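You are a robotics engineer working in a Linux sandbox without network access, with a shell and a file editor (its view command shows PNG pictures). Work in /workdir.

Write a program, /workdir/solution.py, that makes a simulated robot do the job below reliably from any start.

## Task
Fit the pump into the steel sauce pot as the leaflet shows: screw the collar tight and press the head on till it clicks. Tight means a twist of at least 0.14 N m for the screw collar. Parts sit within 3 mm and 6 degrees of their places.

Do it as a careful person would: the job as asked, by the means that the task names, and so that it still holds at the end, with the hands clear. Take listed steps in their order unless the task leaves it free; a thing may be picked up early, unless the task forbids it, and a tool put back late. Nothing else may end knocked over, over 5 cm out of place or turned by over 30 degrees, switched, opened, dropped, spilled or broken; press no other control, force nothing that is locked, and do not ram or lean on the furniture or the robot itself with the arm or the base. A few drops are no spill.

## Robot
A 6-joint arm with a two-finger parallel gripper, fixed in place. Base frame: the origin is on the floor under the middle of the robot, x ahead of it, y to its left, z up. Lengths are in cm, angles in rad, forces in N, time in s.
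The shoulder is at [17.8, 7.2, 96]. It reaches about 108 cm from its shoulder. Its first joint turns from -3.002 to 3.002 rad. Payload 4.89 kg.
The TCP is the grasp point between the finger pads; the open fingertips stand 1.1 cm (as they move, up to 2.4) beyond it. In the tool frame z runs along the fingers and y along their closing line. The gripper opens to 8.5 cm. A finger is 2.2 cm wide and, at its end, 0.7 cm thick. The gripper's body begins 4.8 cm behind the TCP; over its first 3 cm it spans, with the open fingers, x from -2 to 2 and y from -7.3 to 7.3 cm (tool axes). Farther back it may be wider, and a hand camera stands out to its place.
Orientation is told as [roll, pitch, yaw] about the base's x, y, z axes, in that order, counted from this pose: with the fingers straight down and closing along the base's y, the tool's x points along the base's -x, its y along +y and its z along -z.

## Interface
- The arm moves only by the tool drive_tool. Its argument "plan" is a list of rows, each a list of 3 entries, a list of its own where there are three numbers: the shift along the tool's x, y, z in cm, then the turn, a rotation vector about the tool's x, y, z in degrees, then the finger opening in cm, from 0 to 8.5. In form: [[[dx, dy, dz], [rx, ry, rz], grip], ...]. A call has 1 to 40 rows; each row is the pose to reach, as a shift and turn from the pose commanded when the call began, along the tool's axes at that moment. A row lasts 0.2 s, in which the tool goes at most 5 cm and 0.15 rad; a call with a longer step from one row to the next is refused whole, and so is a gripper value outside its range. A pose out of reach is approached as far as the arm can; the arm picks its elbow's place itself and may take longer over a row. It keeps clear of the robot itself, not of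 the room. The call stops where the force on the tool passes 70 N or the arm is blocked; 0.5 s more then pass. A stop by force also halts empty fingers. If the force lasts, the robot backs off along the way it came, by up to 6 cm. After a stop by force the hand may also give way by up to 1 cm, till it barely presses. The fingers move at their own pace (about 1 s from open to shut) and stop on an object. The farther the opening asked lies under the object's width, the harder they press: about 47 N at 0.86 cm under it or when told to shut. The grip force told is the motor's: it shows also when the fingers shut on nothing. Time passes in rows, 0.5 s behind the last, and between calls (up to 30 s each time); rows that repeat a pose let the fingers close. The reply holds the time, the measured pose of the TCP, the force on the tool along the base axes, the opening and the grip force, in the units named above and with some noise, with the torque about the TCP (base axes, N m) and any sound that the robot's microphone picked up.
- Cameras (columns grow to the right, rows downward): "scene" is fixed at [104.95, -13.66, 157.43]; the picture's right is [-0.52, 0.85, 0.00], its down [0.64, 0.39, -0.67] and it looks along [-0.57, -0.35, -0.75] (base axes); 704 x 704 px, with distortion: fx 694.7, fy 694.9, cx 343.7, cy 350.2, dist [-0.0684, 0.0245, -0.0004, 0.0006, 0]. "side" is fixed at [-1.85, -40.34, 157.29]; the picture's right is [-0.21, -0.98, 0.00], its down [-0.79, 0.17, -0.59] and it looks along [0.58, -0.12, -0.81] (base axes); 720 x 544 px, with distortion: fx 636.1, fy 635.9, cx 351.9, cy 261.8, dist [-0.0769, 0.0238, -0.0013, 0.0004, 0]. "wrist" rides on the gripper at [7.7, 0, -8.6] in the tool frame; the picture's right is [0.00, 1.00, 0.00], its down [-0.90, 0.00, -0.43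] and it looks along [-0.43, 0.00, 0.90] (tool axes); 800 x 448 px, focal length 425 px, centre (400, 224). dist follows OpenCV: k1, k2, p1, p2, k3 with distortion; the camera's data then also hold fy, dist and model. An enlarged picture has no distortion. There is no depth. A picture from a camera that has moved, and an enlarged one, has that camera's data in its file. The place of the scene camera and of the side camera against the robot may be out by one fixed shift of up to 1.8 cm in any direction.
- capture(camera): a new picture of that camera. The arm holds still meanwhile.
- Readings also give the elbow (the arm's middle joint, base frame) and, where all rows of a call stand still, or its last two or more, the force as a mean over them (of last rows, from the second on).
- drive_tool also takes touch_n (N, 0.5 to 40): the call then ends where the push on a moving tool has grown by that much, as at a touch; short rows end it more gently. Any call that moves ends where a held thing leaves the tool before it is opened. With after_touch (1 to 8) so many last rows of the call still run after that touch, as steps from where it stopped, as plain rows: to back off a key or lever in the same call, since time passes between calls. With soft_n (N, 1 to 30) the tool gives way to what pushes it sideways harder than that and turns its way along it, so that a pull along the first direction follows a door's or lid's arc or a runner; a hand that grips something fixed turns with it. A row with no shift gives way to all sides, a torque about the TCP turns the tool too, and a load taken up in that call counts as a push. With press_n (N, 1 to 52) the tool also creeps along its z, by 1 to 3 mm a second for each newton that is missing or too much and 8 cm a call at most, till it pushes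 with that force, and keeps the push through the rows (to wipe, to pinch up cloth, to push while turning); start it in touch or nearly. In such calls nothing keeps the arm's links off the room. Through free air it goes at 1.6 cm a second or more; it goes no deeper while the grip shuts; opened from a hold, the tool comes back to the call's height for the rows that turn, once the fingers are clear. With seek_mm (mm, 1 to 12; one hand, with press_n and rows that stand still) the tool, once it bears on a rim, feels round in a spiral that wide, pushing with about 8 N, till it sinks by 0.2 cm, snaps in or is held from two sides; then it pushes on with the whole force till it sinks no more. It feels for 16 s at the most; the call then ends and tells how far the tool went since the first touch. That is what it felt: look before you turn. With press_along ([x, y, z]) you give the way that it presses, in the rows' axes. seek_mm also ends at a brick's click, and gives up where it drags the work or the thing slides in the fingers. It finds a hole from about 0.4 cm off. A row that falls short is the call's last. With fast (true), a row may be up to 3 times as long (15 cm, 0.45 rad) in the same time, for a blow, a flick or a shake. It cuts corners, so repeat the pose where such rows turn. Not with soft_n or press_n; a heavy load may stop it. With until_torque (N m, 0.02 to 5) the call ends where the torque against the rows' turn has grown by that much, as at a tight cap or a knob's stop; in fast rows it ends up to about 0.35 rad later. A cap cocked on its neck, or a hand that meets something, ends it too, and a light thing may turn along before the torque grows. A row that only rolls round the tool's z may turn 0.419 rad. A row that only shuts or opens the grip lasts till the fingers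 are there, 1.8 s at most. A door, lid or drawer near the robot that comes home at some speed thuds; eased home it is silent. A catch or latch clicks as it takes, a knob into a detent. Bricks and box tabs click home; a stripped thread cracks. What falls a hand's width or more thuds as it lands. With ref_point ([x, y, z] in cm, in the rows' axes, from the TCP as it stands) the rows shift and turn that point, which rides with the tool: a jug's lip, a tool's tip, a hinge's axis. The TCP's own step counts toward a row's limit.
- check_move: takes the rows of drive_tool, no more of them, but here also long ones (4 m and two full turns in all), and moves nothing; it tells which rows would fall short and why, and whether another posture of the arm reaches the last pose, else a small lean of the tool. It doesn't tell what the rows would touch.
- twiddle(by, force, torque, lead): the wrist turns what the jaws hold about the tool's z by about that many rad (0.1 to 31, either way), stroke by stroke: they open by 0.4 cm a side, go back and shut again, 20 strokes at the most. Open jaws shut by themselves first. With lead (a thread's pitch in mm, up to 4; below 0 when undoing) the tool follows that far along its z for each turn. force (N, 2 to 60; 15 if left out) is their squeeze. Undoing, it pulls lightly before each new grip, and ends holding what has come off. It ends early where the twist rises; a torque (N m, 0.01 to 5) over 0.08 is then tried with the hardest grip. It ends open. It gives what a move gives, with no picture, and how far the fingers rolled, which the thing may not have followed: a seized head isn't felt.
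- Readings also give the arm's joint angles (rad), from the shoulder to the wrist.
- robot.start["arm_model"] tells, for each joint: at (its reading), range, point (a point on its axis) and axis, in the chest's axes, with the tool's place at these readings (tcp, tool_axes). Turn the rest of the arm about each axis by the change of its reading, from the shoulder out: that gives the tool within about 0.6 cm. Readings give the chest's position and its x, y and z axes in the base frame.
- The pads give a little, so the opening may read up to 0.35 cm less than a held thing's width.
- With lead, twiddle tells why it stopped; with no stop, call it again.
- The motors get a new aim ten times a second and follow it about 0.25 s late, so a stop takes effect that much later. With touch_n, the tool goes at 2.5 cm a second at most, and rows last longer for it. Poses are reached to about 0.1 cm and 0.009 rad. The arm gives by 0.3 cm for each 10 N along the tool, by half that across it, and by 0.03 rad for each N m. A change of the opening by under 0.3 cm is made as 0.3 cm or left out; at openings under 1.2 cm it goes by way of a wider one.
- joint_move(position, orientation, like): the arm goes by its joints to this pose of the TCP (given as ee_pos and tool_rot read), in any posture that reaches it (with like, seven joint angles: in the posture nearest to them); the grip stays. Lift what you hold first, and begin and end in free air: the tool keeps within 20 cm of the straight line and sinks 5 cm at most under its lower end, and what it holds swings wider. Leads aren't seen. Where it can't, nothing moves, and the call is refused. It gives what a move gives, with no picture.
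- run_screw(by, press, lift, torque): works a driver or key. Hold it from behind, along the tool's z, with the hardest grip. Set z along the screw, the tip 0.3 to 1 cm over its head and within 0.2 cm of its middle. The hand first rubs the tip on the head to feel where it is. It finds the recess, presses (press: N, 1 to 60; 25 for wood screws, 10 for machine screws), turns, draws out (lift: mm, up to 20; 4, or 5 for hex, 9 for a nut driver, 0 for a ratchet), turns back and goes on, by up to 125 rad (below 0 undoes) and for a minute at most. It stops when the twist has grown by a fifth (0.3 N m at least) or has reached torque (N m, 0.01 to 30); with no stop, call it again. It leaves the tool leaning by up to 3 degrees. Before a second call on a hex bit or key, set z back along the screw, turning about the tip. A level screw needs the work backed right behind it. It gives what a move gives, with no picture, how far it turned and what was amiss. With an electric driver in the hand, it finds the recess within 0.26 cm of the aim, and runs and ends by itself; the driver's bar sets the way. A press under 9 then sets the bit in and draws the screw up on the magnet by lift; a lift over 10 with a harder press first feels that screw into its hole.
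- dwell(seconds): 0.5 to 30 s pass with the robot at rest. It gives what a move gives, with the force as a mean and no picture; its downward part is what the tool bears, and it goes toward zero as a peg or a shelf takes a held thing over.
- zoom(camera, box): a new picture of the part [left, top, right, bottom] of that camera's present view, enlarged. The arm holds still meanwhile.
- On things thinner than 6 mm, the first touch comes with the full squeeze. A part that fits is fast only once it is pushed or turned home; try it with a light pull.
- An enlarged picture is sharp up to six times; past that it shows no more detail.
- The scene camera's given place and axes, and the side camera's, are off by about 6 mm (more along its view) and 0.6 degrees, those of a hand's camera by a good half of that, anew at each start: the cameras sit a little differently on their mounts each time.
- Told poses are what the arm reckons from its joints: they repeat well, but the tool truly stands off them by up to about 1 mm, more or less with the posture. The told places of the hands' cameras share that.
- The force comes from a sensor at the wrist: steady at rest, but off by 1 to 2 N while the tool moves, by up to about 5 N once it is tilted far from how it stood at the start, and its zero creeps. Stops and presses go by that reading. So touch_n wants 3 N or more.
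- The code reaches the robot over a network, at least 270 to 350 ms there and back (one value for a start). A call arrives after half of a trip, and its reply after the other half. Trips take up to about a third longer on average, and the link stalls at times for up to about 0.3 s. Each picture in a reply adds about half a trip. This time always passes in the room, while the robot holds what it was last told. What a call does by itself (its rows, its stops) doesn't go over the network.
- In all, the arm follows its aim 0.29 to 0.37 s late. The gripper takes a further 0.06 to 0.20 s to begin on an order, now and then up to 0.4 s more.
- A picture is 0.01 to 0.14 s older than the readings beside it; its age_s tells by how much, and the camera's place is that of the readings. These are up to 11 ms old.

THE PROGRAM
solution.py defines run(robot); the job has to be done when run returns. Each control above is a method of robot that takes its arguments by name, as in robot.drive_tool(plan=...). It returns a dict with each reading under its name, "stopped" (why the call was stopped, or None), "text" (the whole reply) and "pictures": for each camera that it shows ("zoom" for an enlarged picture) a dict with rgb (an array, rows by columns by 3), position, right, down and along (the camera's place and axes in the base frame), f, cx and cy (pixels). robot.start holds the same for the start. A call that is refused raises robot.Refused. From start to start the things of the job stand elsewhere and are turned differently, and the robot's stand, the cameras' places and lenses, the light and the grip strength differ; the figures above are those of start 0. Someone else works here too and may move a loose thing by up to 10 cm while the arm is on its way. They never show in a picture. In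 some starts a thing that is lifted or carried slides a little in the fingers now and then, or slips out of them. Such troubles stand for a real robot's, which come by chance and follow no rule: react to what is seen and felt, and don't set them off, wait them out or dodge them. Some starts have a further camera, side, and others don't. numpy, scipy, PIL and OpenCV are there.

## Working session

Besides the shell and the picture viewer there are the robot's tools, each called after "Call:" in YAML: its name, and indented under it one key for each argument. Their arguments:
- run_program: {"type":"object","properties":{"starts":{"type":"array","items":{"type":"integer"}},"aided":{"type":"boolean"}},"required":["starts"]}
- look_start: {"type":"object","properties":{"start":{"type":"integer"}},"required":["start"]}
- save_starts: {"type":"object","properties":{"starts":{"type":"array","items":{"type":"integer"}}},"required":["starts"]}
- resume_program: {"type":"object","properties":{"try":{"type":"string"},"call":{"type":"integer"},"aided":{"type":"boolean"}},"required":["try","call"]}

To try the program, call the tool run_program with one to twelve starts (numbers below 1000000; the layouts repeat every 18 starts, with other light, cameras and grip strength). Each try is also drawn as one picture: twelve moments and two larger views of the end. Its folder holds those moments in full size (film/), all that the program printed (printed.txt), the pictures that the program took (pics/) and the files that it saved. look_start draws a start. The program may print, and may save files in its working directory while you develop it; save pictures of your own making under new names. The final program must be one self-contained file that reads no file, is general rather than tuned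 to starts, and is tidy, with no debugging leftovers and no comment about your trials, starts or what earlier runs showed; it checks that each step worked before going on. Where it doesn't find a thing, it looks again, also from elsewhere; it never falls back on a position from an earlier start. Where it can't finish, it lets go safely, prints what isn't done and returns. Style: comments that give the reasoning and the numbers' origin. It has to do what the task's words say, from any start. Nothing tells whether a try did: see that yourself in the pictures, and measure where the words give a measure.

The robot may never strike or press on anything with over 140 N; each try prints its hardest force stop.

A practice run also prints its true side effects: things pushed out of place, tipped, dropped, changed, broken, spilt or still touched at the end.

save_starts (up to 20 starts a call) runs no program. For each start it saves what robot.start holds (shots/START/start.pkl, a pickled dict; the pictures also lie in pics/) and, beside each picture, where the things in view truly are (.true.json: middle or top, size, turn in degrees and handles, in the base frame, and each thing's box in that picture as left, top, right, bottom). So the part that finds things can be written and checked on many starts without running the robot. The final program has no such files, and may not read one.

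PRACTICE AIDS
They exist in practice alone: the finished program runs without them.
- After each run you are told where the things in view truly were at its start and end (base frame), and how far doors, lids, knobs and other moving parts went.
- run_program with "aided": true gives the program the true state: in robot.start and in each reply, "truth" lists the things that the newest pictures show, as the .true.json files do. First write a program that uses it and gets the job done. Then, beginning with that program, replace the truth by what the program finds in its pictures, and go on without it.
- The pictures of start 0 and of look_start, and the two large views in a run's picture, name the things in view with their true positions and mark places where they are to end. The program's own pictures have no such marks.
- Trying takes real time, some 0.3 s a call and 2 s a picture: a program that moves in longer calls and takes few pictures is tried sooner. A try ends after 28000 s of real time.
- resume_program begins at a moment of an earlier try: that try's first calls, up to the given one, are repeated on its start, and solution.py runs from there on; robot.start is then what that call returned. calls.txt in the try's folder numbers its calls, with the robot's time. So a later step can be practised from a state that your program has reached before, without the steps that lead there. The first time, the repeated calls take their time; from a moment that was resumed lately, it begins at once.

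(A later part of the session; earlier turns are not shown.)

```bash
cd /workdir && cat src/00_header.py src/10_geometry.py src/20_things.py
```

```text
"""Fits the pump into the sauce pot in the leaflet's order: barrel, spring, plunger, collar, head.

Everything is found and measured with the wrist camera, by laying each thing's known shape
onto the pictures. Each part is set in by touch and then looked at before the next is fetched.
Lengths are in cm, angles in rad, forces in N.
"""
import collections
import functools
import itertools

import cv2
import numpy as np
from scipy import ndimage
from scipy.spatial.transform import Rotation

UP = np.array([0.0, 0.0, 1.0])


# --------------------------------------------------------------------------------------
# Geometry. A pose is a 4 x 4 matrix; most helpers also take stacks of them.
# --------------------------------------------------------------------------------------

def norm(vectors):
    return np.linalg.norm(vectors, axis=-1)


def unit(vectors):
    vectors = np.asarray(vectors, float)
    return vectors / np.maximum(norm(vectors), 1e-9)[..., None]


def angle_between(a, b):
    return np.arccos(np.clip((unit(a) * unit(b)).sum(-1), -1, 1))


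def wrap(angle):
    return (angle + np.pi) % (2 * np.pi) - np.pi


def heading(azimuth, slope=np.pi / 2):
    """Unit vector at this azimuth, `slope` away from straight up."""
    azimuth, slope = np.broadcast_arrays(azimuth, slope)
    return np.stack([np.cos(azimuth) * np.sin(slope), np.sin(azimuth) * np.sin(slope),
                     np.cos(slope)], -1)


def circle_steps(count):
    return np.linspace(0, 2 * np.pi, count, endpoint=False)


def frame(rotation=np.eye(3), origin=(0, 0, 0)):
    stack = np.broadcast_shapes(np.shape(rotation)[:-2], np.shape(origin)[:-1])
    pose = np.zeros(stack + (4, 4))
    pose[..., :3, :3], pose[..., :3, 3], pose[..., 3, 3] = rotation, origin, 1
    return pose


def frame_of_axes(y, z, origin):
    y, z = np.broadcast_arrays(y, z)
    return frame(np.stack([np.cross(y, z), y, z], -1), origin)


def shift(vector):
    return frame(origin=vector)


def turn(vector):
    return frame(Rotation.from_rotvec(np.array(vector, float)).as_matrix())


def spin(angle):
    return turn(np.multiply.outer(angle, UP))


def turn_of(pose):
    return Rotation.from_matrix(pose[..., :3, :3]).as_rotvec()


def invert(pose):
    return np.linalg.inv(pose)


def carry(pose, points):
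    """The points (n x 3, or one) as seen from outside the pose."""
    points = np.asarray(points, float)
    if points.ndim == 1:
        return pose[..., :3, :3] @ points + pose[..., :3, 3]
    return points @ np.swapaxes(pose[..., :3, :3], -1, -2) + pose[..., None, :3, 3]


def nudge(step, pivot):
    """Rigid motion: a turn by step[3:6] about the pivot and a shift by step[:3]."""
    return shift(pivot + step[:3]) @ turn(step[3:6]) @ shift(-pivot)


def aligning(start, end):
    """The shortest turn that lays one direction onto another."""
    axis = np.cross(start, end)
    if norm(axis) < 1e-6:
        axis = np.cross(start, [0.6, 0.8, 0.0])
    return turn(unit(axis) * angle_between(start, end))


def ring(radius, height, count=48):
    return radius * heading(circle_steps(count)) + height * UP


class Cone:
    """A cone's frustum (or a cylinder) between two points."""

    def __init__(self, colour, start, start_radius, end, end_radius):
        self.colour, self.start = colour, np.array(start, float)
        self.axis, self.length = unit(end - self.start), norm(end - self.start)
        self.radii = start_radius, end_radius
        self.corners = self.rings(2, 48)

    def rings(self, count, points_each):
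        profile = zip(np.linspace(*self.radii, count), np.linspace(0, self.length, count))
        return carry(shift(self.start) @ aligning(UP, self.axis),
                     np.concatenate([ring(*each, points_each) for each in profile]))

    def skin(self, spacing):
        """Points on the mantle, in rings at most `spacing` apart."""
        return self.rings(int(self.length / spacing) + 2, 16)

    def distance(self, points):
        offset = points - self.start
        along = offset @ self.axis
        across = np.sqrt(np.maximum((offset * offset).sum(-1) - along ** 2, 0))
        across -= np.interp(along, (0, self.length), self.radii)
        along = np.abs(along - self.length / 2) - self.length / 2
        return (np.hypot(np.maximum(across, 0), np.maximum(along, 0))
                + np.minimum(np.maximum(across, along), 0))


class Box:
    def __init__(self, colour, x, y, z):
        self.colour, self.spans = colour, np.sort([x, y, z])
        self.corners = np.array(list(itertools.product(*self.spans)))

    def distance(self, points):
        out = np.abs(points - self.spans.mean(1)) - np.ptp(self.spans, axis=1) / 2
        return norm(np.maximum(out, 0)) + np.minimum(out.max(-1), 0)

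    def skin(self, spacing):
        """Points on the faces, at most `spacing` apart."""
        lines = [np.linspace(a, b, int(np.ceil((b - a) / spacing)) + 1) for a, b in self.spans]
        points = np.array(list(itertools.product(*lines)))
        return points[self.distance(points) > -1e-6]


def lathe(colour, *profile, at=(0, 0)):
    """Cones stacked along z, from a profile of (height, radius)."""
    return [Cone(colour, (*at, z0), r0, (*at, z1), r1)
            for (z0, r0), (z1, r1) in zip(profile, profile[1:]) if z1 > z0]


# --------------------------------------------------------------------------------------
# The things. Sizes (cm) are measured from their outlines in enlarged pictures. Each has
# its origin in the middle of its lower end and its z up, as in the finished pump.
# --------------------------------------------------------------------------------------

NECK_TOP, NECK_BORE = 12.6, 1.45
POT_RADIUS, POT_SHOULDER = 5.47, 11.2
BARREL_LENGTH, BARREL_TOP = 11.2, NECK_TOP + 1.6
PLUNGER_LENGTH, STEM_TOP = 6.55, NECK_TOP + 5.78
PLATE_TOP = 1.0
LABEL_HALF_ANGLE, LABEL_HEIGHTS = 44, np.linspace(4.4, 8.5, 14)     # degrees; cm over the table


class Thing:
    """pieces: convex solids. rims: (radius, height, side) of circles that show as edges
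    from above (side 1) or below (-1). rests: the directions, in its own frame, that can
    point down when it lies still. middle: the centre of its outline. fuzz: by how much its
    seen edges stray from that outline."""

    def __init__(self, name, pieces, middle, rests, rims=(), lathed=True, fuzz=0.035):
        self.name, self.pieces, self.rims, self.lathed = name, pieces, rims, lathed
        self.fuzz = fuzz
        self.middle = np.array(middle, float)
        self.corners = np.concatenate([piece.corners for piece in pieces])
        self.size = norm(self.corners - self.middle).max()
        self.colours = sorted({piece.colour for piece in pieces})
        self.rests = [self.resting(down) for down in rests]
        self.pose = None

    def resting(self, down):
        """Its pose on the plane z = 0, with its middle over the origin."""
        pose = aligning(unit(down), -UP) @ shift(-self.middle)
        return shift(-UP * carry(pose, self.corners)[:, 2].min()) @ pose

    def hulls(self, pose, colour=None):
        return [carry(pose, piece.corners) for piece in self.pieces
                if colour in (None, piece.colour)]

    def distance(self, points, pose):
        local = carry(invert(pose), points)
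        return np.min([piece.distance(local) for piece in self.pieces], 0)

    def landmarks(self, pose):
        """A few points spread over it, to aim the camera at."""
        return carry(pose, [self.middle] + [piece.corners.mean(0) for piece in self.pieces])

    @property
    def centre(self):
        return carry(self.pose, self.middle)


class Part(Thing):
    """A pump part. On its way down into the pot, its origin passes these heights over the
    table: entry, where its lower end reaches what is there; narrows, where the fit gets
    close; landing, where it comes to bear (None if it has to be let fall); seat, at the end.
    grips: (radius, bottom, top, reach) of each straight stretch that the pads may take;
    they must not go down the part farther than `reach`. most_lean: how far the hand may
    lean (degrees) while it fits the part. perches: ways to set it down, told like the rests,
    from which it settles by itself. leads: poses in which the last survey may have seen it."""

    def __init__(self, name, pieces, middle, rests, grips, entry, narrows, landing, seat,
                 most_lean=55, perches=(), **more):
        super().__init__(name, pieces, middle, rests, **more)
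        self.entry, self.narrows, self.landing, self.seat = entry, narrows, landing, seat
        self.grips, self.most_lean = grips, np.radians(most_lean)
        self.perches = [self.resting(down) for down in perches]
        self.skin = np.concatenate([piece.skin(0.5) for piece in pieces])
        self.fitted, self.leads = False, []


def lying(tilt, azimuth=0.0):
    """The down direction of a part whose axis is tilted so far from upright (degrees)."""
    return heading(np.radians(azimuth), np.radians(180 - tilt))


def make_pot():
    pieces = lathe("steel", (0, 5.98), (1.7, 5.98), (1.7, POT_RADIUS), (10.9, POT_RADIUS),
                   (POT_SHOULDER, 5.18), (POT_SHOULDER, 1.9), (NECK_TOP, 1.9))
    rims = [(POT_RADIUS, 10.9, 1), (5.18, POT_SHOULDER, 1), (NECK_BORE, NECK_TOP, 1)]
    return Thing("pot", pieces, (0, 0, 6.3), [-UP], rims)


def make_stand():
    """The green drying stand is no part of the pump, but parts lie on it and beside it."""
    posts = [(-4.75, 1.4, 2.2), (-0.2, 0.5, 2.3), (4.95, 0.9, 4.5)]
    pieces = [Box("green", (-7.5, 7.5), (-4, 4), (0, PLATE_TOP))]
    for x, radius, top in posts:
        pieces += lathe("green", (PLATE_TOP, radius), (top, radius), at=(x, 0))
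    return Thing("stand", pieces, (0, 0, 0.5), [-UP], lathed=False)


def make_parts():
    """The five parts in the leaflet's order. The seats follow from the sizes: the flange
    lies on the neck, the spring on the barrel's floor, the plunger on the spring."""
    barrel = Part(
        "barrel",
        lathe("white", (0, 0.4), (4, 0.4), (4.8, 1.26), (9.6, 1.26), (9.6, 1.74),
              (9.9, 1.74), (9.9, 1.26), (BARREL_LENGTH, 1.26)),
        (0, 0, 6.5), [lying(84.4)],
        [(1.26, 9.9, BARREL_LENGTH, 10.12), (1.26, 4.8, 9.6, 5.5), (0.4, 0, 4, 0.3)],
        entry=NECK_TOP, narrows=[NECK_TOP - 4.7], landing=NECK_TOP - 9.6, seat=NECK_TOP - 9.6,
        rims=[(1.03, BARREL_LENGTH, 1)])
    spring = Part(
        "spring", lathe("wire", (0.06, 0.76), (3.54, 0.76)),
        (0, 0, 1.8), [-UP, lying(90)], [(0.78, 0, 3.6, 1.9), (0.78, 0, 3.6, 1.3)],
        entry=BARREL_TOP, narrows=[BARREL_TOP], landing=None, seat=NECK_TOP - 4.4, fuzz=0.08)
    plunger = Part(
        "plunger",
        lathe("red", (0, 0.75), (0.15, 0.89), (1.8, 0.89))
        + lathe("white", (1.8, 0.495), (PLUNGER_LENGTH, 0.495)),
        (0, 0, 2.6), [-UP, lying(94.8)], [(0.5, 1.8, 6.5, 4.0), (0.9, 0.15, 1.8, 0.3)],
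        entry=BARREL_TOP, narrows=[BARREL_TOP], landing=NECK_TOP - 0.8, seat=NECK_TOP - 0.8)
    # The collar's hole meets the stem 3 cm after its skirt has; the thread is 0.6 cm deep.
    collar = Part(
        "collar", lathe("brown", (0, 2.45), (3.1, 2.45), (3.35, 2.24)),
        (0, 0, 1.7), [-UP, lying(90), UP], [(2.45, 0, 3.1, 1.2)],
        entry=STEM_TOP, narrows=[STEM_TOP - 3.0, NECK_TOP + 0.1], landing=NECK_TOP - 0.7,
        seat=NECK_TOP - 1.3, rims=[(0.57, 3.35, 1), (1.93, 0, -1)])
    spout = [Cone("brown", (1, 0, 1.95), 0.37, (5, 0, 1.84), 0.37),
             Cone("brown", (5, 0, 1.84), 0.37, (6.15, 0, 0.41), 0.37)]
    # The head is pressed on, which wants an upright hand. The shallow grips, one on each side
    # of the spout, are for standing it up again when it lies on its side or on its cap.
    head = Part(
        "head",
        lathe("brown", (0, 1.24), (2.4, 1.24), (2.4, 1.88), (2.9, 1.88), (3.1, 1.67)) + spout,
        (0.7, 0, 1.9), [-UP, lying(75, 81), lying(75, -81), UP],
        [(1.88, 2.35, 2.95, 1.0), (1.88, 2.35, 2.95, 1.75), (1.24, 0, 1.5, 0.1)],
        entry=STEM_TOP, narrows=[], landing=STEM_TOP - 0.13, seat=STEM_TOP - 0.93,
        most_lean=13, perches=[lying(90, 90), lying(90, -90)], lathed=False)
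    return barrel, spring, plunger, collar, head


# --------------------------------------------------------------------------------------
# The hand's shape, in the tool frame: the data sheet's figures, completed from pictures.
# --------------------------------------------------------------------------------------

OPEN = 8.5
PAD_HALF_WIDTH, PAD_LENGTH, PAD_THICKNESS = 1.1, 3.75, 0.7


def fingertip(opening):
    """How far the tips stand beyond the TCP: they swing on 5.9 cm links (1.1 to 2.4 cm)."""
    return np.sqrt(5.9 ** 2 - (opening / 2 - 0.47) ** 2) - 3.45


def finger_boxes(opening):
    """Pad, the link behind it and the knuckle, for both fingers."""
    tip, inner = fingertip(opening), opening / 2
    root, outer = tip - PAD_LENGTH, inner + PAD_THICKNESS
    sizes = [(PAD_HALF_WIDTH, (inner, outer), (root, tip)),
             (0.75, (outer, outer + 0.65), (root, tip - 0.62)),
             (1.45, (inner, inner + 3.2), (root - 1.95, root))]
    return [Box(None, (-half, half), np.multiply(side, y), z)
            for half, y, z in sizes for side in (1, -1)]


def palm_boxes(opening):
    """Linkage, housing, camera and the bracket opposite the camera."""
    span = max(6.2, opening / 2 + 3.1)
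    return [Box(None, (-2, 2), (-span, span), (-9, -4.8)),
            Box(None, (-3.6, 3.6), (-4, 4), (-17, -9)),
            Box(None, (3.6, 9.8), (-2.5, 2.5), (-11.5, -8.2)),
            Box(None, (-5.4, -3), (-2.5, 2.5), (-12, -8.3))]


@functools.lru_cache(maxsize=None)
def hand_points(opening):
    """Points on the hand's skin: close together near the tips, where room is scarce."""
    fingers = finger_boxes(opening)
    return (np.concatenate([box.skin(0.75) for box in fingers[:4]]),
            np.concatenate([box.skin(2.2) for box in fingers[4:] + palm_boxes(opening)]))
```

```bash
cd /workdir && cat src/40_arm.py src/60_grasps.py
```

```text
# --------------------------------------------------------------------------------------
# The arm.
# --------------------------------------------------------------------------------------

class Setback(Exception):
    """A step didn't work out; it is worth looking again and trying anew."""


class Arm:
    """Kinematics with the elbow up and the wrist unflipped, as the arm starts. The lengths
    (cm) are those between the axes of robot.start["arm_model"]."""

    UPPER, FORE, WRIST, SIDE, TOOL = 42.5, 39.2, 10.0, 13.4, 24.2
    LINK_RADIUS = 6.0
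    # The robot's own plate and camera mast, drawn round where check_move stops the arm.
    BODY = Box(None, (-14, 20), (-22, 22), (72, 80)), Box(None, (-12, -5.5), (-21, -9), (80, 142))

    def __init__(self, start):
        model = start["arm_model"]
        self.shoulder = np.add(start["chest position"], model["point"][0])
        self.limits = np.array([span for span in model["range"] if span[1] > span[0]])

    def joints(self, tool):
        """Joint angles for tool poses; NaN where out of reach, near a joint's end or with the
        elbow nearly straight."""
        x, z = tool[..., :3, 0], tool[..., :3, 2]
        wrist = tool[..., :3, 3] - self.TOOL * z - self.shoulder
        with np.errstate(invalid="ignore"):
            base = (np.arctan2(wrist[..., 1], wrist[..., 0])
                    - np.arcsin(self.SIDE / norm(wrist[..., :2])))
            out, side = heading(base), heading(base + np.pi / 2)
            dip = np.arctan2(-(z * out).sum(-1), -z[..., 2])
            far = (wrist * out).sum(-1) - self.WRIST * np.cos(dip)
            high = wrist[..., 2] + self.WRIST * np.sin(dip)
            bend = np.arccos((far ** 2 + high ** 2 - self.UPPER ** 2 - self.FORE ** 2)
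                             / (2 * self.UPPER * self.FORE))
        lift = np.arctan2(far, high) - np.arctan2(self.FORE * np.sin(bend),
                                                  self.UPPER + self.FORE * np.cos(bend))
        unrolled = -heading(base, np.pi / 2 + dip)
        roll = np.arctan2((x * np.cross(z, unrolled)).sum(-1), (x * unrolled).sum(-1))
        joints = np.stack([base, lift, bend, lift + bend - dip, angle_between(z, side), roll], -1)
        inside = (joints > self.limits[:, 0] + 0.05) & (joints < self.limits[:, 1] - 0.05)
        return np.where((inside.all(-1) & (bend > 0.2))[..., None], joints, np.nan)

    def chain(self, joints):
        """Elbow, end of the forearm, wrist centre and the tool's pose at these angles."""
        base, lift, bend, pitch, swing, roll = np.moveaxis(joints, -1, 0)
        dip, side = lift + bend - pitch, heading(base + np.pi / 2)
        elbow = self.shoulder + self.UPPER * heading(base, lift)
        forearm = elbow + self.FORE * heading(base, lift + bend)
        link = heading(base, np.pi / 2 + dip)
        wrist = forearm + self.SIDE * side + self.WRIST * link
        z = np.cos(swing)[..., None] * side - np.sin(swing)[..., None] * heading(base, dip)
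        y = np.sin(roll)[..., None] * link - np.cos(roll)[..., None] * np.cross(z, link)
        return elbow, forearm, wrist, frame_of_axes(y, z, wrist + self.TOOL * z)

    def pose(self, joints):
        return self.chain(joints)[3]

    def links(self, joints):
        """Centres of balls of LINK_RADIUS that cover the elbow, the forearm and the wrist."""
        elbow, forearm, wrist, tool = self.chain(joints)
        side = self.SIDE * heading(joints[..., 0] + np.pi / 2)
        return np.stack([elbow + share * (forearm - elbow) for share in np.linspace(0, 1, 7)]
                        + [elbow + side, forearm + side / 2, forearm + side,
                           wrist, wrist + 5 * tool[..., :3, 2]], -2)

    def out_from_shoulder(self, point):
        """(azimuth, distance) of a point from the first joint's axis."""
        offset = (point - self.shoulder)[..., :2]
        return np.arctan2(offset[..., 1], offset[..., 0]), norm(offset)


DOWN = turn([0, np.pi, 0])
ROW_SHIFT, ROW_TURN = 4.5, 0.135     # a tenth under what a row may do
CARRYING_PACE = 2.6                  # cm a row: a part that slips isn't flung off the table


def eased(count):
    """Shares of a way, from rest to rest; the largest step is 1.3 times the mean."""
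    time = np.linspace(0, 1, count + 1)
    speeds = ramp(np.minimum(time[1:] + time[:-1], 2 - time[1:] - time[:-1]), 0, 0.45)
    return np.cumsum(speeds) / speeds.sum()


def straight(start, goal, shares):
    poses = start @ turn(np.multiply.outer(shares, turn_of(invert(start) @ goal)))
    poses[:, :3, 3] += np.multiply.outer(shares, (goal - start)[:3, 3])
    return poses


def rows_needed(poses, pace=ROW_SHIFT):
    """How many rows each step between these poses takes at least."""
    steps = invert(poses[:-1]) @ poses[1:]
    return np.maximum(norm(steps[:, :3, 3]) / pace, norm(turn_of(steps)) / ROW_TURN)


class Hand:
    """The robot's calls in terms of poses, and what the hand holds."""

    def __init__(self, robot):
        self.robot, self.arm = robot, Arm(robot.start)
        self.order, self.heard = OPEN, ""
        self.part = self.hold = self.held_width = None    # hold: the part's pose in the tool frame
        self.note(robot.start)
        self.eye = Eye(robot.start["pictures"]["wrist"], self.pose)

    def note(self, reply):
        rotation = Rotation.from_euler("xyz", reply["tool_rot"]).as_matrix()
        self.pose = frame(rotation, reply["ee_pos"]) @ DOWN
        self.joints = np.delete(reply["joint angles"], 2)     # the third is a dummy
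        self.opening, self.stopped = reply["gripper_width"], reply.get("stopped")
        self.force = np.array(reply.get("mean force", reply["ft_force"]))
        self.torque = np.array(reply["ft_torque"])
        self.heard += str(reply.get("heard") or "")

    def follow(self, poses, **guards):
        """Drive through the poses, one a row. True if nothing stopped it."""
        for first in range(0, len(poses), 40):
            steps = invert(poses[first - 1] if first else self.pose) @ poses[first:first + 40]
            plan = [[step[:3, 3].tolist(), np.degrees(turn_of(step)).tolist(), float(self.order)]
                    for step in steps]
            reply = self.robot.drive_tool(plan=plan, **guards)
            self.note(reply)
            if "out of reach" in reply["text"]:
                raise Setback("the arm can't get there")
            if self.stopped:
                break
        self.check_hold()
        return not self.stopped

    def check_hold(self):
        """The fingers are told 0.9 cm under the width, so they close up on a lost part."""
        if self.part and self.opening < self.held_width - 0.45:
            part = self.part
            part.pose, self.part = self.pose @ self.hold, None
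            raise Setback(f"the {part.name} slipped out of the fingers")

    def line(self, goal, pace=3.0, **guards):
        count = int(1.35 * rows_needed(np.array([self.pose, goal]), pace)[0]) + 1
        return self.follow(straight(self.pose, goal, np.r_[eased(count), 1]), **guards)

    def land(self, goal):
        """A line, and a second one for what the joints' play has left over."""
        if self.line(goal) and norm((self.pose - goal)[:3, 3]) > 0.04:
            self.line(goal)

    def feel(self, goal, careful=()):
        """A line that ends at a touch of 4 N, just clear of the noise; True if it did. As a
        stop comes 0.3 s late, it creeps near the `careful` distances before the goal."""
        length = norm((goal - self.pose)[:3, 3])
        done = [0.0]
        while done[-1] < length:
            slow = any(-0.6 < length - done[-1] - place < 0.8 for place in careful)
            done.append(done[-1] + (0.16 if slow else 0.45))
        shares = np.minimum(np.r_[done[1:], length] / max(length, 1e-3), 1)
        return not self.follow(straight(self.pose, goal, shares), touch_n=4.0)

    def sweep(self, joints):
        """Along a close row of joint angles, easing in and out; slowly with a part in the hand."""
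        pace = CARRYING_PACE if self.part else ROW_SHIFT
        run = np.r_[0, np.cumsum(rows_needed(self.arm.pose(joints), pace) + 1e-6)]
        stations = np.r_[eased(int(1.35 * run[-1]) + 2), 1] * run[-1]
        path = np.stack([np.interp(stations, run, angles) for angles in joints.T], -1)
        if not self.follow(self.arm.pose(path)):
            raise Setback(f"the arm was stopped on its way ({self.stopped})")

    def fingers(self, opening):
        self.order = np.clip(opening, 0, OPEN)
        self.follow(np.array([self.pose] * 2))

    def release(self, opening):
        self.part.pose, self.part = self.pose @ self.hold, None
        self.fingers(opening)

    def view(self, point=None, radius=None):
        """A picture; with a point and a radius, enlarged to that ball (six times at most)."""
        if point is None:
            picture = self.robot.capture(camera="wrist")["pictures"]["wrist"]
        else:
            size = np.array(self.eye.shape[::-1])
            local = carry(invert(self.pose @ self.eye.mount), point)
            half = np.clip(self.eye.f * radius / local[2] / size[1], 1 / 12, 0.5) * size
            centre = np.clip(self.eye.f * local[:2] / local[2] + size / 2, half, size - half)
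            box = np.round(np.r_[centre - half, centre + half]).astype(int).tolist()
            picture = self.robot.zoom(camera="wrist", box=box)["pictures"]["zoom"]
        carried = self.part.hulls(self.pose @ self.hold) if self.part else ()
        return View(self.eye, picture, self.pose, self.opening, carried)


# --------------------------------------------------------------------------------------
# Planning how to take a part, and how to bring it into the pot or back onto the table.
# --------------------------------------------------------------------------------------

MOST_TILT = np.radians(57)     # beyond this the wrist comes down to the table
STANDOFF, LIFT, STROKE = 5.0, 3.0, 7.0
FINGER_PLAY, LEAST_PLAY = 1.3, 0.6     # how much wider than a part the fingers come down

# The part's pose, the tool's pose in the part's frame, the width there and the fingers' play.
Pick = collections.namedtuple("Pick", "pose grasp width play")


def tilt_of(tools):
    return angle_between(tools[..., :3, 2], -UP)


def backed(tools, distance):
    return tools @ shift([0, 0, -distance])


def raised(poses, height):
    return shift(height * UP) @ poses


def fits_round(part, tools, opening):
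    """The gap between the part and the hand at these tool poses in the part's frame."""
    hand = carry(tools, np.concatenate(hand_points(round(opening, 1))))
    skin = carry(invert(tools), part.skin)
    gaps = [part.distance(hand, np.eye(4))] + [box.distance(skin) for box in finger_boxes(opening)]
    return np.concatenate(gaps, 1).min(1)


@functools.lru_cache(maxsize=None)
def grasps_of(part):
    """Tool poses in the part's frame, the width at each, its slant and a merit.
    The pads close across the axis; the slant is the approach's angle from the part's top.
    A lying part is taken at about 45 degrees, so the hand leans 45 degrees the other way
    when the part is upright, and no second grip is needed."""
    tools, rows = [], []
    for (rank, (radius, bottom, top, reach)), degrees, aside, flip in itertools.product(
            enumerate(part.grips), (0, 12, 25, 36, 45, 54, 70, 90, 100, 110, 126, 135, 155, 180),
            (-0.8, -0.5, -0.3, 0, 0.15, 0.3, 0.45), (1, -1)):
        slant, width = np.radians(degrees), 2 * radius
        corner = reach - bottom + PAD_HALF_WIDTH * np.sin(slant)
        level = np.interp(degrees, (60, 61, 119, 120),
                          (bottom + corner, (bottom + top) / 2, (bottom + top) / 2, top - corner))
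        tips = frame_of_axes([0, flip, 0], -heading(0, slant), (aside, 0, level))
        x, _, z = carry(invert(tips), np.arange(bottom + 0.05, top, 0.1)[:, None] * UP).T
        # The length of the axis between the pads; less is counted close to their edges.
        between = ramp(-abs(x), -PAD_HALF_WIDTH, -0.6) * ramp(-z, 0, 0.3) * (-z < PAD_LENGTH)
        contact = 0.1 * between.sum()
        if contact < 0.35:
            continue
        around = spin(circle_steps(36)) @ backed(tips, fingertip(width))
        unlike = around[:1] if part.lathed else around
        clear = np.full(len(around), True) & (fits_round(part, unlike, width + 0.15) > 0)
        for back in (0, 1, 2.5):
            clear &= fits_round(part, backed(unlike, back), width + FINGER_PLAY) > 0.05
        # The camera measures best from beside the part's free end, and with the spout toward it.
        merit = (min(contact, 1.6) - 0.6 * slant - 0.4 * rank - 0.2 * abs(aside) * np.cos(slant) ** 2
                 - 1.5 * np.maximum(around[:, 2, 0], 0) + 0.6 * (not part.lathed) * around[:, 0, 0])
        tools.append(around[clear])
        rows += [(width, slant, each) for each in merit[clear]]
    return np.concatenate(tools), *np.transpose(rows)


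def like_poses(part, pose):
    """The poses in which the part looks as in this one: round parts with their x upward, so
    that the grasps include the most upright, and the spring either way round."""
    poses = [pose]
    if part.name == "spring":
        poses.append(pose @ shift(2 * part.middle) @ DOWN)
    if part.lathed:
        poses = [each @ spin(np.arctan2(each[2, 1], each[2, 0])) for each in poses]
    return poses


def rests_for(part, grasp):
    """The ways in which the part, held so, can be set down without too much lean of the hand."""
    for rest in part.rests + part.perches:
        rolled = rest @ spin(circle_steps(72 if part.lathed else 1))
        tilts = tilt_of(rolled @ grasp)
        if tilts.min() < MOST_TILT:
            yield rolled[tilts.argmin()]


class Planner:
    def __init__(self, room):
        self.room, self.hand, self.arm = room, room.hand, room.arm

    def strain(self, tools):
        """A cost for the arm's way there, for a nearly straight elbow and a wrist near its end."""
        joints = self.arm.joints(tools)
        cost = (0.1 * abs(joints - self.hand.joints).max(-1) + ramp(-joints[..., 2], -0.6, -0.2)
                + 0.6 * ramp(abs(joints[..., 5]), 2.5, 3.0))
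        return np.where(np.isfinite(cost), cost, np.inf)

    def picks(self, part, pose, play, most_slant=np.pi, useful=lambda grasp: True):
        """Clear grasps of the part lying so, with the fingers `play` wider; the best first."""
        grasps, widths, slants, merits = grasps_of(part)
        poses = np.array(like_poses(part, pose))
        which, index = np.divmod(np.arange(len(poses) * len(grasps)), len(grasps))
        tools = poses[which] @ grasps[index]
        merit = merits[index] - 0.6 * tilt_of(tools) - self.strain(tools)
        merit[(tilt_of(tools) > MOST_TILT) | (slants[index] > most_slant)] = -np.inf
        order = [k for k in np.argsort(-merit) if np.isfinite(merit[k]) and useful(grasps[index[k]])]
        ready, given = [], set()
        for first in range(0, len(order), 60):
            batch = np.array(order[first:first + 60])
            for width in set(widths[index[batch]]):
                left = batch[widths[index[batch]] == width]
                gaps = np.full(len(left), 1.5)
                for back, lift, wider in ((0, 0, play), (0, 0, 0), (0, LIFT, 0), (2, 0, play),
                                          (STANDOFF, 0, play)):
                    moved = raised(backed(tools[left], back), lift)
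                    gaps = np.minimum(gaps, self.room.clearance(moved, width + wider, [part], flat=2.5))
                    left, gaps = left[gaps > 0.2], gaps[gaps > 0.2]
                ready += zip(merit[left] + 1.2 * np.sqrt(gaps), left)
            # Room adds 1.5 at most, so these can't be outdone by any grasp still unchecked.
            bound = merit[order[first + 60]] + 1.5 if first + 60 < len(order) else -np.inf
            ready.sort()
            while ready and ready[-1][0] >= bound:
                k = ready.pop()[1]
                # Grasps that differ only round a round part's axis lead to the same.
                kind = (*grasps[index[k], 2].round(2), widths[index[k]]) if part.lathed else k
                if kind not in given:
                    given.add(kind)
                    yield Pick(poses[which[k]], grasps[index[k]], widths[index[k]], play)

    def release_height(self, part, hold, width):
        """How low the held part's origin goes: till it bears, or as far as the fingers let."""
        if part.landing is not None:
            return part.landing
        lowest = carry(invert(hold), hand_points(round(width, 1))[0])[:, 2].min()
        return part.entry + 0.2 - lowest

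    def insertion(self, part, hold, width, wanted=None):
        """The yaw at which the part, held so, can best be set into the pot; None if at none."""
        low = self.release_height(part, hold, width)
        if low > part.entry - 0.85 and part.landing is None:
            return None
        yaws = circle_steps(36) + (wanted or 0)
        tools = shift(self.room.pot.pose[:3, 3]) @ spin(yaws) @ invert(hold)
        if tilt_of(tools[0]) > part.most_lean + 0.15:
            return None
        ends = raised(tools, min(low, part.seat) if part.name == "head" else low), raised(tools, part.entry + 1)
        near = np.min([self.room.clearance(end, width + FINGER_PLAY, [part]) for end in ends], 0)
        around = np.min([self.room.clearance(end, width + FINGER_PLAY, (self.room.pot, *self.room.parts))
                         for end in (*ends, backed(ends[0], STANDOFF))], 0)
        costs = self.strain(ends[0]) + self.strain(ends[1]) + 2 * ramp(-around, -4, 0)
        if wanted is not None:
            costs += 3 * (yaws != yaws[0])
        costs[(near < 0.05) | (around < 0.3)] = np.inf
        return yaws[costs.argmin()] if np.isfinite(costs.min()) else None

    def direct_pick(self, part, pose):
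        """A grasp with which the part can go straight into the pot, or None."""
        for pick in itertools.islice(self.picks(part, pose, FINGER_PLAY, part.most_lean), 40):
            if self.insertion(part, invert(pick.grasp), pick.width) is not None:
                return pick
        return None

    def layings(self, part, grasp, width):
        """Poses on free table in which the held part can be let go, the most upright first,
        then those with its top toward the robot."""
        found = []
        for rest, spot in itertools.product(rests_for(part, grasp), self.room.free_spots(part)):
            poses = shift(spot) @ spin(circle_steps(12)) @ rest
            tools = poses @ grasp
            gaps = np.min([self.room.clearance(end, width + FINGER_PLAY, [part], flat=10)
                           for end in (tools, raised(tools, LIFT), backed(tools, STANDOFF))], 0)
            outward = poses[:, :3, 2] @ heading(self.arm.out_from_shoulder(spot)[0])
            costs = self.strain(tools) + outward - 4 * rest[2, 2] + ramp(-gaps, -2, 0)
            found += zip(costs[gaps > 0.2], poses[gaps > 0.2])
        return [pose for _, pose in sorted(found, key=lambda entry: entry[0])]

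    def shifting_pick(self, part, pose, gain):
        """A grasp with which the part can be set on free table, its axis pointing at least
        `gain` more upward than now; or None."""
        def good(rests):
            return any(rest[2, 2] > pose[2, 2] + gain for rest in rests)

        for play in (FINGER_PLAY, LEAST_PLAY):
            picks = self.picks(part, pose, play, useful=lambda grasp: good(rests_for(part, grasp)))
            for pick in itertools.islice(picks, 100):
                if good(self.layings(part, pick.grasp, pick.width)):
                    return pick
        return None

    def onward_pick(self, part, pose):
        """A grasp to fit the part with, or else one to stand it more upright."""
        return self.direct_pick(part, pose) or self.shifting_pick(part, pose, 0.6)

    def pick(self, part):
        """A part that is far off or hemmed in is first carried to a better place as it lies."""
        return self.onward_pick(part, part.pose) or self.shifting_pick(part, part.pose, -0.6)

    def laying(self, part, grasp, width):
        """Where to set the held part down, if possible so that the next grasp leads onward."""
        poses = self.layings(part, grasp, width)
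        if not poses:
            raise Setback(f"there is no room to lay the {part.name} down")
        return next((pose for pose in poses[:6] if self.onward_pick(part, pose)), poses[0])

    def stroke(self, part):
        """For a part too close to something to be grasped: the first and last pose of a stroke
        with shut fingers that slides it into the open."""
        room, skin = self.room, carry(part.pose, part.skin)
        leans = turn(np.r_[[0 * UP], 0.35 * heading(circle_steps(8)), 0.7 * heading(circle_steps(8))])
        best = (-np.inf, None)
        for azimuth in circle_steps(24):
            way = heading(azimuth)
            steps = np.linspace(0, STROKE, 5)[:, None] * way
            slid = skin + steps[:, None]
            space = np.min([room.distance(slid, [part]), room.clutter.distance(slid),
                            room.clutter.table_inset(slid)], (0, 2))
            if space.min() < space[0] - 0.2:
                continue
            tools = np.concatenate([leans @ spin(azimuth + roll) @ DOWN for roll in circle_steps(4)])
            behind = part.centre + (((skin - part.centre) @ way).min() - 1.8) * way
            tools = backed(shift(behind) @ tools, fingertip(0))
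            lowest = carry(tools, hand_points(0.0)[0])[..., 2].min(1)
            tools[:, 2, 3] += skin[:, 2].min() + 0.35 - lowest
            gaps = np.min([room.clearance(backed(tools, back), 0, flat=10) for back in (0, STANDOFF)]
                          + [room.clearance(shift(step) @ tools, 0, [part], flat=10) for step in steps], 0)
            # The fingers will want 3 cm round it, and the palm 8 cm from anything tall.
            palm = part.centre + steps[-1:] + 8 * UP
            gain = min(space[-1], 3) + min(room.distance(palm, [part])[0], room.clutter.distance(palm)[0], 8)
            merit = gain + np.minimum(gaps, 1) - tilt_of(tools) - self.strain(tools)
            merit[~(gaps > 0.25)] = -np.inf
            if merit.max() > best[0]:
                best = merit.max(), shift(steps[[0, -1]]) @ tools[merit.argmax()]
        if best[1] is None:
            raise Setback(f"there is no room to take the {part.name}")
        return best[1]
```

```bash
cd /workdir && cat src/50_room.py; cat exp/dev.py
```

```text
# --------------------------------------------------------------------------------------
# The room: what stands where, and how much space that leaves.
# --------------------------------------------------------------------------------------

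class Clutter:
    """All that isn't modelled (leaflets, other people's things, walls), as a height map of
    1 cm cells. A ray that ends on bare table has passed through empty space; whatever hides
    the table from every view is taken to be as tall as the rays allow."""

    SPAN = 120                         # round the shoulder: all that the hand can get to
    LEVELS = np.arange(0, 30, 2.0)     # the tallest thing on the table, a leaflet, is 26.5 cm

    def __init__(self, arm, table):
        self.arm, self.corner = arm, np.r_[arm.shoulder[:2] - self.SPAN, table]
        self.count = 2 * self.SPAN
        rows, columns = np.mgrid[:self.count, :self.count]
        self.cells = self.corner + np.stack([columns, rows, 0 * rows], -1)
        self.clear = np.zeros((len(self.LEVELS), self.count, self.count), bool)
        self.bare, self.doubted, self.seen = np.zeros((3, self.count, self.count), bool)
        self.field = self.inset = None

    def carve(self, view, known):
        def on_map(mask, level=0):
            return view.plan(mask.astype(np.uint8), self.corner + level * UP, self.count, 1) > 0

        hulls = [hull for thing in known for hull in thing.hulls(thing.pose)]
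        covered = cv2.dilate(view.mask(hulls), disc(5))       # the pot's wall mirrors the table
        table = ((blur(view.paint["table"], 1.5) > 0.5) & view.free) * (1 - covered)
        _, labels, sizes, _ = cv2.connectedComponentsWithStats(table)
        table *= sizes[labels, cv2.CC_STAT_AREA] > 3000       # not the leaflet's blue boxes
        modelled = cv2.dilate(covered, disc(17)) > table
        explained = np.maximum(table, modelled) * view.free
        explained = cv2.erode(cv2.morphologyEx(explained, cv2.MORPH_CLOSE, disc(7)), disc(5)) > 0
        # What lies behind a modelled thing stays unknown.
        telling = (cv2.erode(view.free.astype(np.uint8), disc(25), borderValue=0) > 0) & ~modelled
        self.bare |= on_map(table) & (unit(view.camera[:3, 3] - self.cells)[..., 2] > 0.45)
        self.doubted |= on_map(telling & ~explained)
        self.seen |= on_map(telling)
        for clear, level in zip(self.clear, self.LEVELS):
            if self.corner[2] + level < view.camera[2, 3] - 3:
                clear |= on_map(explained & ~modelled, level)
        feet = fill(self.bare.shape, [(hull - self.corner)[:, :2] for hull in hulls])
        self.clear[0] |= cv2.dilate(feet, disc(3)) > 0
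        self.field = self.inset = None

    def doubt(self, point):
        """No table was felt there."""
        self.doubted |= norm((self.cells - point)[..., :2]) < 8
        self.inset = None

    def sure_table(self):
        """The floor in the table's shade can have its tone, but not from every side. So this is
        the largest patch of bare cells that no view doubts."""
        patches, _ = ndimage.label(ndimage.binary_opening(self.bare & ~self.doubted, iterations=2))
        return patches == np.bincount(patches[patches > 0], minlength=2)[1:].argmax() + 1

    @staticmethod
    def inset_of(mask):
        """How far each cell lies inside the mask's convex hull."""
        hull = fill(mask.shape, [np.argwhere(mask)[:, ::-1]] if mask.any() else [])
        return ndimage.distance_transform_edt(hull) - ndimage.distance_transform_edt(1 - hull)

    def table_inset(self, points):
        """How far inside the table's edge the points lie."""
        if self.inset is None:
            self.inset = self.inset_of(self.sure_table())
        return self.look_up(self.inset, (points - self.corner)[..., 1::-1])

    def within_large(self, point):
        """Whether the point lies in something over 9 cm wide; leaflets show pictures of parts."""
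        hidden = ~self.clear[0] & self.seen & (self.inset_of(self.bare) > 0)
        large = ndimage.binary_opening(hidden, disc(9)).astype(float)
        return self.look_up(large, (point - self.corner)[None, 1::-1])[0] > 0.1

    @staticmethod
    def look_up(grid, indices):
        return ndimage.map_coordinates(grid, np.moveaxis(indices, -1, 0), order=1, mode="nearest")

    def distance(self, points):
        if self.field is None:
            inset = self.inset_of(ndimage.binary_opening(self.bare, iterations=2))
            height = np.where(self.clear[0], -1, (~self.clear * self.LEVELS[:, None, None]).max(0))
            # Narrow gaps between the pictures are taken to be like what lies next to them.
            gap, nearest = ndimage.distance_transform_edt(~self.seen, return_indices=True)
            beside = np.minimum(height, height[tuple(nearest)])
            height = np.where((inset > 0) & (gap < 10), beside, height)
            # Far beyond the table there may be a wall; between it and the robot there is floor.
            height[inset < -14] = 100
            azimuth, reach = self.arm.out_from_shoulder(self.cells)
            sector, edge = (np.degrees(azimuth) // 2).astype(int), np.full(180, np.inf)
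            sure, top = self.sure_table(), self.table_inset(self.cells) > 0
            np.minimum.at(edge, sector[sure], reach[sure])
            between = self.inset_of(top | (reach < 45)) > 0
            floor = ndimage.binary_erosion(between & (~top | (reach < edge[sector])))
            height[ndimage.binary_dilation(floor, disc(9))] = -1
            solid = np.arange(0, 60, 2.0)[:, None, None] <= height
            self.field = (ndimage.distance_transform_edt(~solid, (2, 1, 1))
                          - ndimage.distance_transform_edt(solid, (2, 1, 1)) - 0.5)
        return self.look_up(self.field, (points - self.corner)[..., ::-1] / [2, 1, 1])


class Room:
    def __init__(self, hand):
        self.hand, self.arm = hand, hand.arm
        self.pot, self.stand, self.parts = make_pot(), make_stand(), make_parts()
        self.table = self.clutter = None

    def things(self, *without):
        """Those whose place is known, but for the held one and those named."""
        return [thing for thing in (self.pot, self.stand, *self.parts) if thing.pose is not None
                and thing is not self.hand.part and thing not in without]

    def place_pot(self, pose):
        """What is fitted goes along with the pot."""
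        for part in self.parts:
            if part.fitted:
                part.pose = shift((pose - self.pot.pose)[:3, 3]) @ part.pose
        self.pot.pose = pose

    def seat_of(self, part):
        return shift(self.pot.pose[:3, 3] + part.seat * UP)

    def distance(self, points, without=()):
        """From the points to the modelled things, up to 10 cm."""
        nearest = np.full(points.shape[:-1], 10.0)
        for thing in self.things(*without):
            close = norm(points - thing.centre) < thing.size + 10
            nearest[close] = np.minimum(nearest[close], thing.distance(points[close], thing.pose))
        return nearest

    def clearance(self, tools, opening, without=(), load=None, flat=1.0):
        """The least gap (cm) round hand, arm and load (points in the tool frame) at each tool
        pose; -inf out of reach. The gap over the table, which is known best, counts `flat` times."""
        joints = self.arm.joints(tools)
        reached = np.isfinite(joints).all(-1)
        gaps = np.full(len(tools), -np.inf)
        tools, joints = tools[reached], joints[reached]
        fine, coarse = hand_points(round(float(opening), 1))
        fine = fine if load is None else np.r_[fine, load]
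        least = np.full(len(tools), 10.0)
        # The coarse points lie 2.2 cm apart, so a thin stem may come 0.7 cm nearer than they tell.
        for points, slack in ((carry(tools, fine), 0), (carry(tools, coarse), 0.7),
                              (self.arm.links(joints), Arm.LINK_RADIUS)):
            around = [box.distance(points) - slack for box in Arm.BODY]
            if self.clutter and len(tools):
                around += [self.distance(points, without) - slack, self.clutter.distance(points) - slack,
                           flat * (points[..., 2] - self.table - slack)]
            least = np.minimum(least, np.min(around, (0, 2), initial=10))
        gaps[reached] = least
        return gaps

    def load(self):
        hand = self.hand
        return carry(hand.hold, hand.part.corners[::6]) if hand.part else None

    def route(self, goal, opening):
        """Joint angles along a clear way to the goal: direct, or lifted as little as will do."""
        start, best = self.hand.pose, (-np.inf, None)
        ends = np.array([start, goal])
        inward = -heading(self.arm.out_from_shoulder(ends[:, :3, 3])[0])
        first = self.hand.joints
        for rise, pull in itertools.product((0, 4, 8, 13, 19, 26, 35), (0, 0.4, 0.8)):
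            if pull and not rise:
                continue
            lifts = np.maximum(ends[:, 2, 3].min() + rise - ends[:, 2, 3], rise / 3)
            above = shift(lifts[:, None] * (UP + pull * inward)) @ ends
            stops = np.r_[[first], self.arm.joints(np.r_[above, [goal]])]
            if not rise:
                stops = stops[[0, 3]]
            if not np.isfinite(stops).all():
                continue
            path = np.concatenate([np.linspace(a, b, int(abs(b - a).max() / 0.06 + abs(b - a)[:3].max() / 0.025) + 2)
                                   for a, b in zip(stops, stops[1:])])
            tools = self.arm.pose(path)
            gaps = self.clearance(tools, opening, load=self.load())
            gaps[~np.isfinite(gaps)] = 0 if rise else -1
            # 2 cm on the way; next to the ends no more than they have themselves.
            away = norm(tools[:, None, :3, 3] - ends[:, :3, 3])
            spare = (gaps - np.minimum((gaps[[0, -1]] - 0.25 + 0.15 * away).min(1), 2.0)).min()
            if spare >= 0:
                return path
            best = max(best, (spare, path), key=lambda entry: entry[0])
        if best[0] < -1.2:
            raise Setback("there is no clear way for the arm")
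        return best[1]

    def go(self, goal, opening=None):
        hand = self.hand
        opening = min(hand.opening, OPEN) if opening is None else opening
        path = self.route(goal, max(opening, hand.opening))
        if not hand.part:
            hand.order = opening
        hand.sweep(path)

    def viewpoint(self, points, distance, preference, without=(), yaw=0.0, side=0):
        """A tool pose from which the camera sees the points, at about that distance.
        preference(tools, directions from the points to the camera) gives each a cost;
        side puts the points in the picture's left (-1), middle or right (1)."""
        hand, target = self.hand, np.mean(points, 0)
        # The fingers fill the picture's lower third, and a held part its middle.
        aims = unit([[0.45 * each, -0.14, 1] for each in ((-1, 1) if hand.part else (side,))])
        grid = np.array(list(itertools.product(
            circle_steps(16), np.radians([-50, -35, -15, 0, 15, 30]), np.radians([-25, 0, 25]),
            (1, 1.3, 1.7), range(len(aims)))))
        tools = spin(yaw + grid[:, 0]) @ DOWN @ turn(np.c_[grid[:, 2], -grid[:, 1], 0 * grid[:, 0]])
        cameras = tools @ hand.eye.mount
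        directions = -np.einsum("nij,nj->ni", cameras[:, :3, :3], aims[grid[:, 4].astype(int)])
        places = target + directions * distance * grid[:, 3:4]
        tools[:, :3, 3] = places - cameras[:, :3, 3]
        costs = (preference(tools, directions) + 1.2 * (grid[:, 3] - 1)
                 + 0.12 * abs(self.arm.joints(tools) - hand.joints).max(1))
        order = [k for k in np.argsort(costs) if np.isfinite(costs[k]) and directions[k, 2] > 0.45]
        best = (np.inf, None)
        for first in range(0, len(order), 30):
            batch = order[first:first + 30]
            if costs[batch[0]] > best[0]:
                break
            gaps = self.clearance(tools[batch], hand.opening if hand.part else OPEN, load=self.load())
            rays = (points[:, None] + np.linspace(0.08, 1, 16)[:, None]
                    * (places[batch][:, None, None] - points[:, None]))
            hidden = np.minimum(self.distance(rays, without), self.clutter.distance(rays) + 1).min(-1) < 0.1
            totals = np.where(gaps > 1.5, costs[batch] + 2 * hidden.mean(1) + 0.2 * ramp(-gaps, -4, -1.5), np.inf)
            best = min(best, (totals.min(), tools[batch[totals.argmin()]]), key=lambda entry: entry[0])
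        if best[1] is None:
            raise Setback("there is no room for the camera")
        return best[1]

    def free_spots(self, part):
        """Two places on bare table to lay the part: roomy, well within reach, off the edge."""
        clutter = self.clutter
        cells = clutter.cells[clutter.sure_table()][::3]
        reach = self.arm.out_from_shoulder(cells)[1]
        space = np.min([clutter.distance(cells + 2 * UP), 0.8 * clutter.table_inset(cells)]
                       + [thing.distance(cells + UP, thing.pose) for thing in self.things(part)], 0)
        merit = (np.minimum(space, 13) - 0.3 * np.maximum(abs(reach - 62) - 12, 0)
                 - 0.04 * norm(cells - part.centre))
        first = cells[merit.argmax()]
        return first, cells[(merit - 100 * (norm(cells - first) < 9)).argmax()]


# ======================= development hooks (not in the final program) =======================
import pickle, time, traceback
np.set_printoptions(precision=2, suppress=True, linewidth=200, legacy='1.25')
_log = open('log.txt', 'w'); _st = dict(clock=0, n=0, truth=None, depth=0, calls=0, job=None)
def log(*a): print(f"[{_st['clock']:.0f}s c{_st['calls']}]" + ' ' * _st['depth'], *a, file=_log, flush=True)
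def _short(v):
    if isinstance(v, Thing): return v.name
    if isinstance(v, np.ndarray) and v.shape == (4, 4): return f"<{v[:3,3]} tilt{np.degrees(angle_between(v[:3,2],UP)):.1f} yaw{np.degrees(np.arctan2(v[1,0],v[0,0])):.0f}>"
    if isinstance(v, (bool, np.bool_, int, str)) or v is None: return str(v)
    if isinstance(v, float): return f'{v:.2f}'
    if isinstance(v, np.ndarray) and v.size <= 3: return str(v)
    if isinstance(v, tuple) and len(v) < 5: return '(' + ','.join(map(_short, v)) + ')'
    return '.'
def _trace(cls, *names):
    for name in names:
        if not hasattr(cls, name): continue
        def make(f, name):
            def g(self, *a, **k):
                log('>', name, *map(_short, a)); _st['depth'] += 1; t = time.process_time()
                try:
                    r = f(self, *a, **k)
                    if r is not None or time.process_time() - t > 3: log('=', _short(r), f'cpu{time.process_time()-t:.0f}')
                    return r
                except Exception as e:
                    if not getattr(e, 'told', 0): e.told = 1; log('!!', repr(e)); print(f"{_st['clock']:.0f}s c{_st['calls']} {name}: {str(e)[:70]}")
                    raise
                finally: _st['depth'] -= 1
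            return g
        setattr(cls, name, make(getattr(cls, name), name))
_trace(Scout, 'begin', 'calibrate', 'take_stock', 'survey', 'examine', 'locate', 'refind_pot', 'measure_label', 'check_neighbours')
_trace(Job, 'fit', 'fetch', 'take', 'lay_down', 'insert', 'sight', 'press_head', 'inspect', 'confirm', 'tighten', 'aim_spout', 'back_off', 'let_go', 'measure_hold', 'spring_inside', 'slide_clear', 'wring')
_trace(Planner, 'pick', 'laying')
_fit = Fit.__init__
def _fit_init(self, thing, guess, views, free, *a, **k):
    _fit(self, thing, guess, views, free, *a, **k)
    mid = (thing.corners.max(0) + thing.corners.min(0)) / 2; err = ''
    for t in getattr(views[-1], 'truth', None) or []:
        if thing.name in t['name']: err = f"TRUE err {carry(self.pose, mid) - t['centre']} tilt {t['tilt']}"
    log(f'fit {thing.name} v{[v.n for v in views]} q{self.quality:.2f} w{self.weight:.0f}', _short(self.pose), 'moved', carry(self.pose, thing.middle) - carry(guess, thing.middle), err, ('lens ' + str(self.error[:3, 3]) + str(np.degrees(turn_of(self.error)))) if self.lens.size else '')
    _st.setdefault('fits', []).append(dict(name=thing.name, guess=guess, pose=self.pose, views=[v.n for v in views], free=free, q=self.quality, pivot=self.pivot, held=self.held, others=[(o.name, o.pose) for o in self.others]))
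Fit.__init__ = _fit_init
_find = find
def find(thing, views, *a):
    r = _find(thing, views, *a); log('find', thing.name, [v.n for v in views], [(round(float(s), 2), len(p), carry(p[0], thing.middle).round(1).tolist()) for s, p in r[:3]]); return r
_view = View.__init__
def _view_init(self, eye, picture, tool, opening, hidden=()):
    _view(self, eye, picture, tool, opening, hidden); _st['n'] += 1; self.n = _st['n']; self.truth = _st['truth']
    p = dict(picture, tool=tool, width=opening, truth=self.truth, hidden=hidden); p['rgb'] = cv2.imencode('.png', picture['rgb'])[1]
    pickle.dump(p, open(f'v{self.n:03d}.pkl', 'wb'))
View.__init__ = _view_init
class _Robot:
    def __init__(self, robot): self._r = robot; self.start = robot.start; self.Refused = robot.Refused
    def __getattr__(self, name):
        def call(**k):
            if _st['calls'] > 900: raise RuntimeError('too many calls')
            r = getattr(self._r, name)(**k); _st['calls'] += 1
            if 'pictures' in r and r['pictures']: _st['truth'] = r.get('truth')
            if 'clock' in r: _st['clock'] = r['clock']
            if name == 'drive_tool' and (len(k) > 1 or r['stopped'] or r.get('heard') or len(k['plan']) <= 3 and 'mean force' in r and abs(r['mean force'][2]) > 3):
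                log('drive', len(k['plan']), {a: round(b, 2) for a, b in k.items() if a != 'plan'}, r['ee_pos'], 'F', r.get('mean force', r['ft_force']), 'Mz', r['ft_torque'][2], 'w', r['gripper_width'], 'q7', r['joint angles'][6], r.get('heard') or '', (r['stopped'] or '')[:90])
            return r
        return call
def run(robot):
    job = _st['job'] = Job(_Robot(robot))
    try: job.do()
    except Exception: log(traceback.format_exc()); print(traceback.format_exc()[-500:])
    pickle.dump(dict(fits=_st.get('fits'), error=job.hand.eye.error, tone=job.hand.eye.table_tone, mount=job.hand.eye.told_mount, table=job.room.table), open('state.pkl', 'wb'))
    print(f"end {_st['clock']:.0f}s pics {_st['n']} cpu {time.process_time():.0f}")
```

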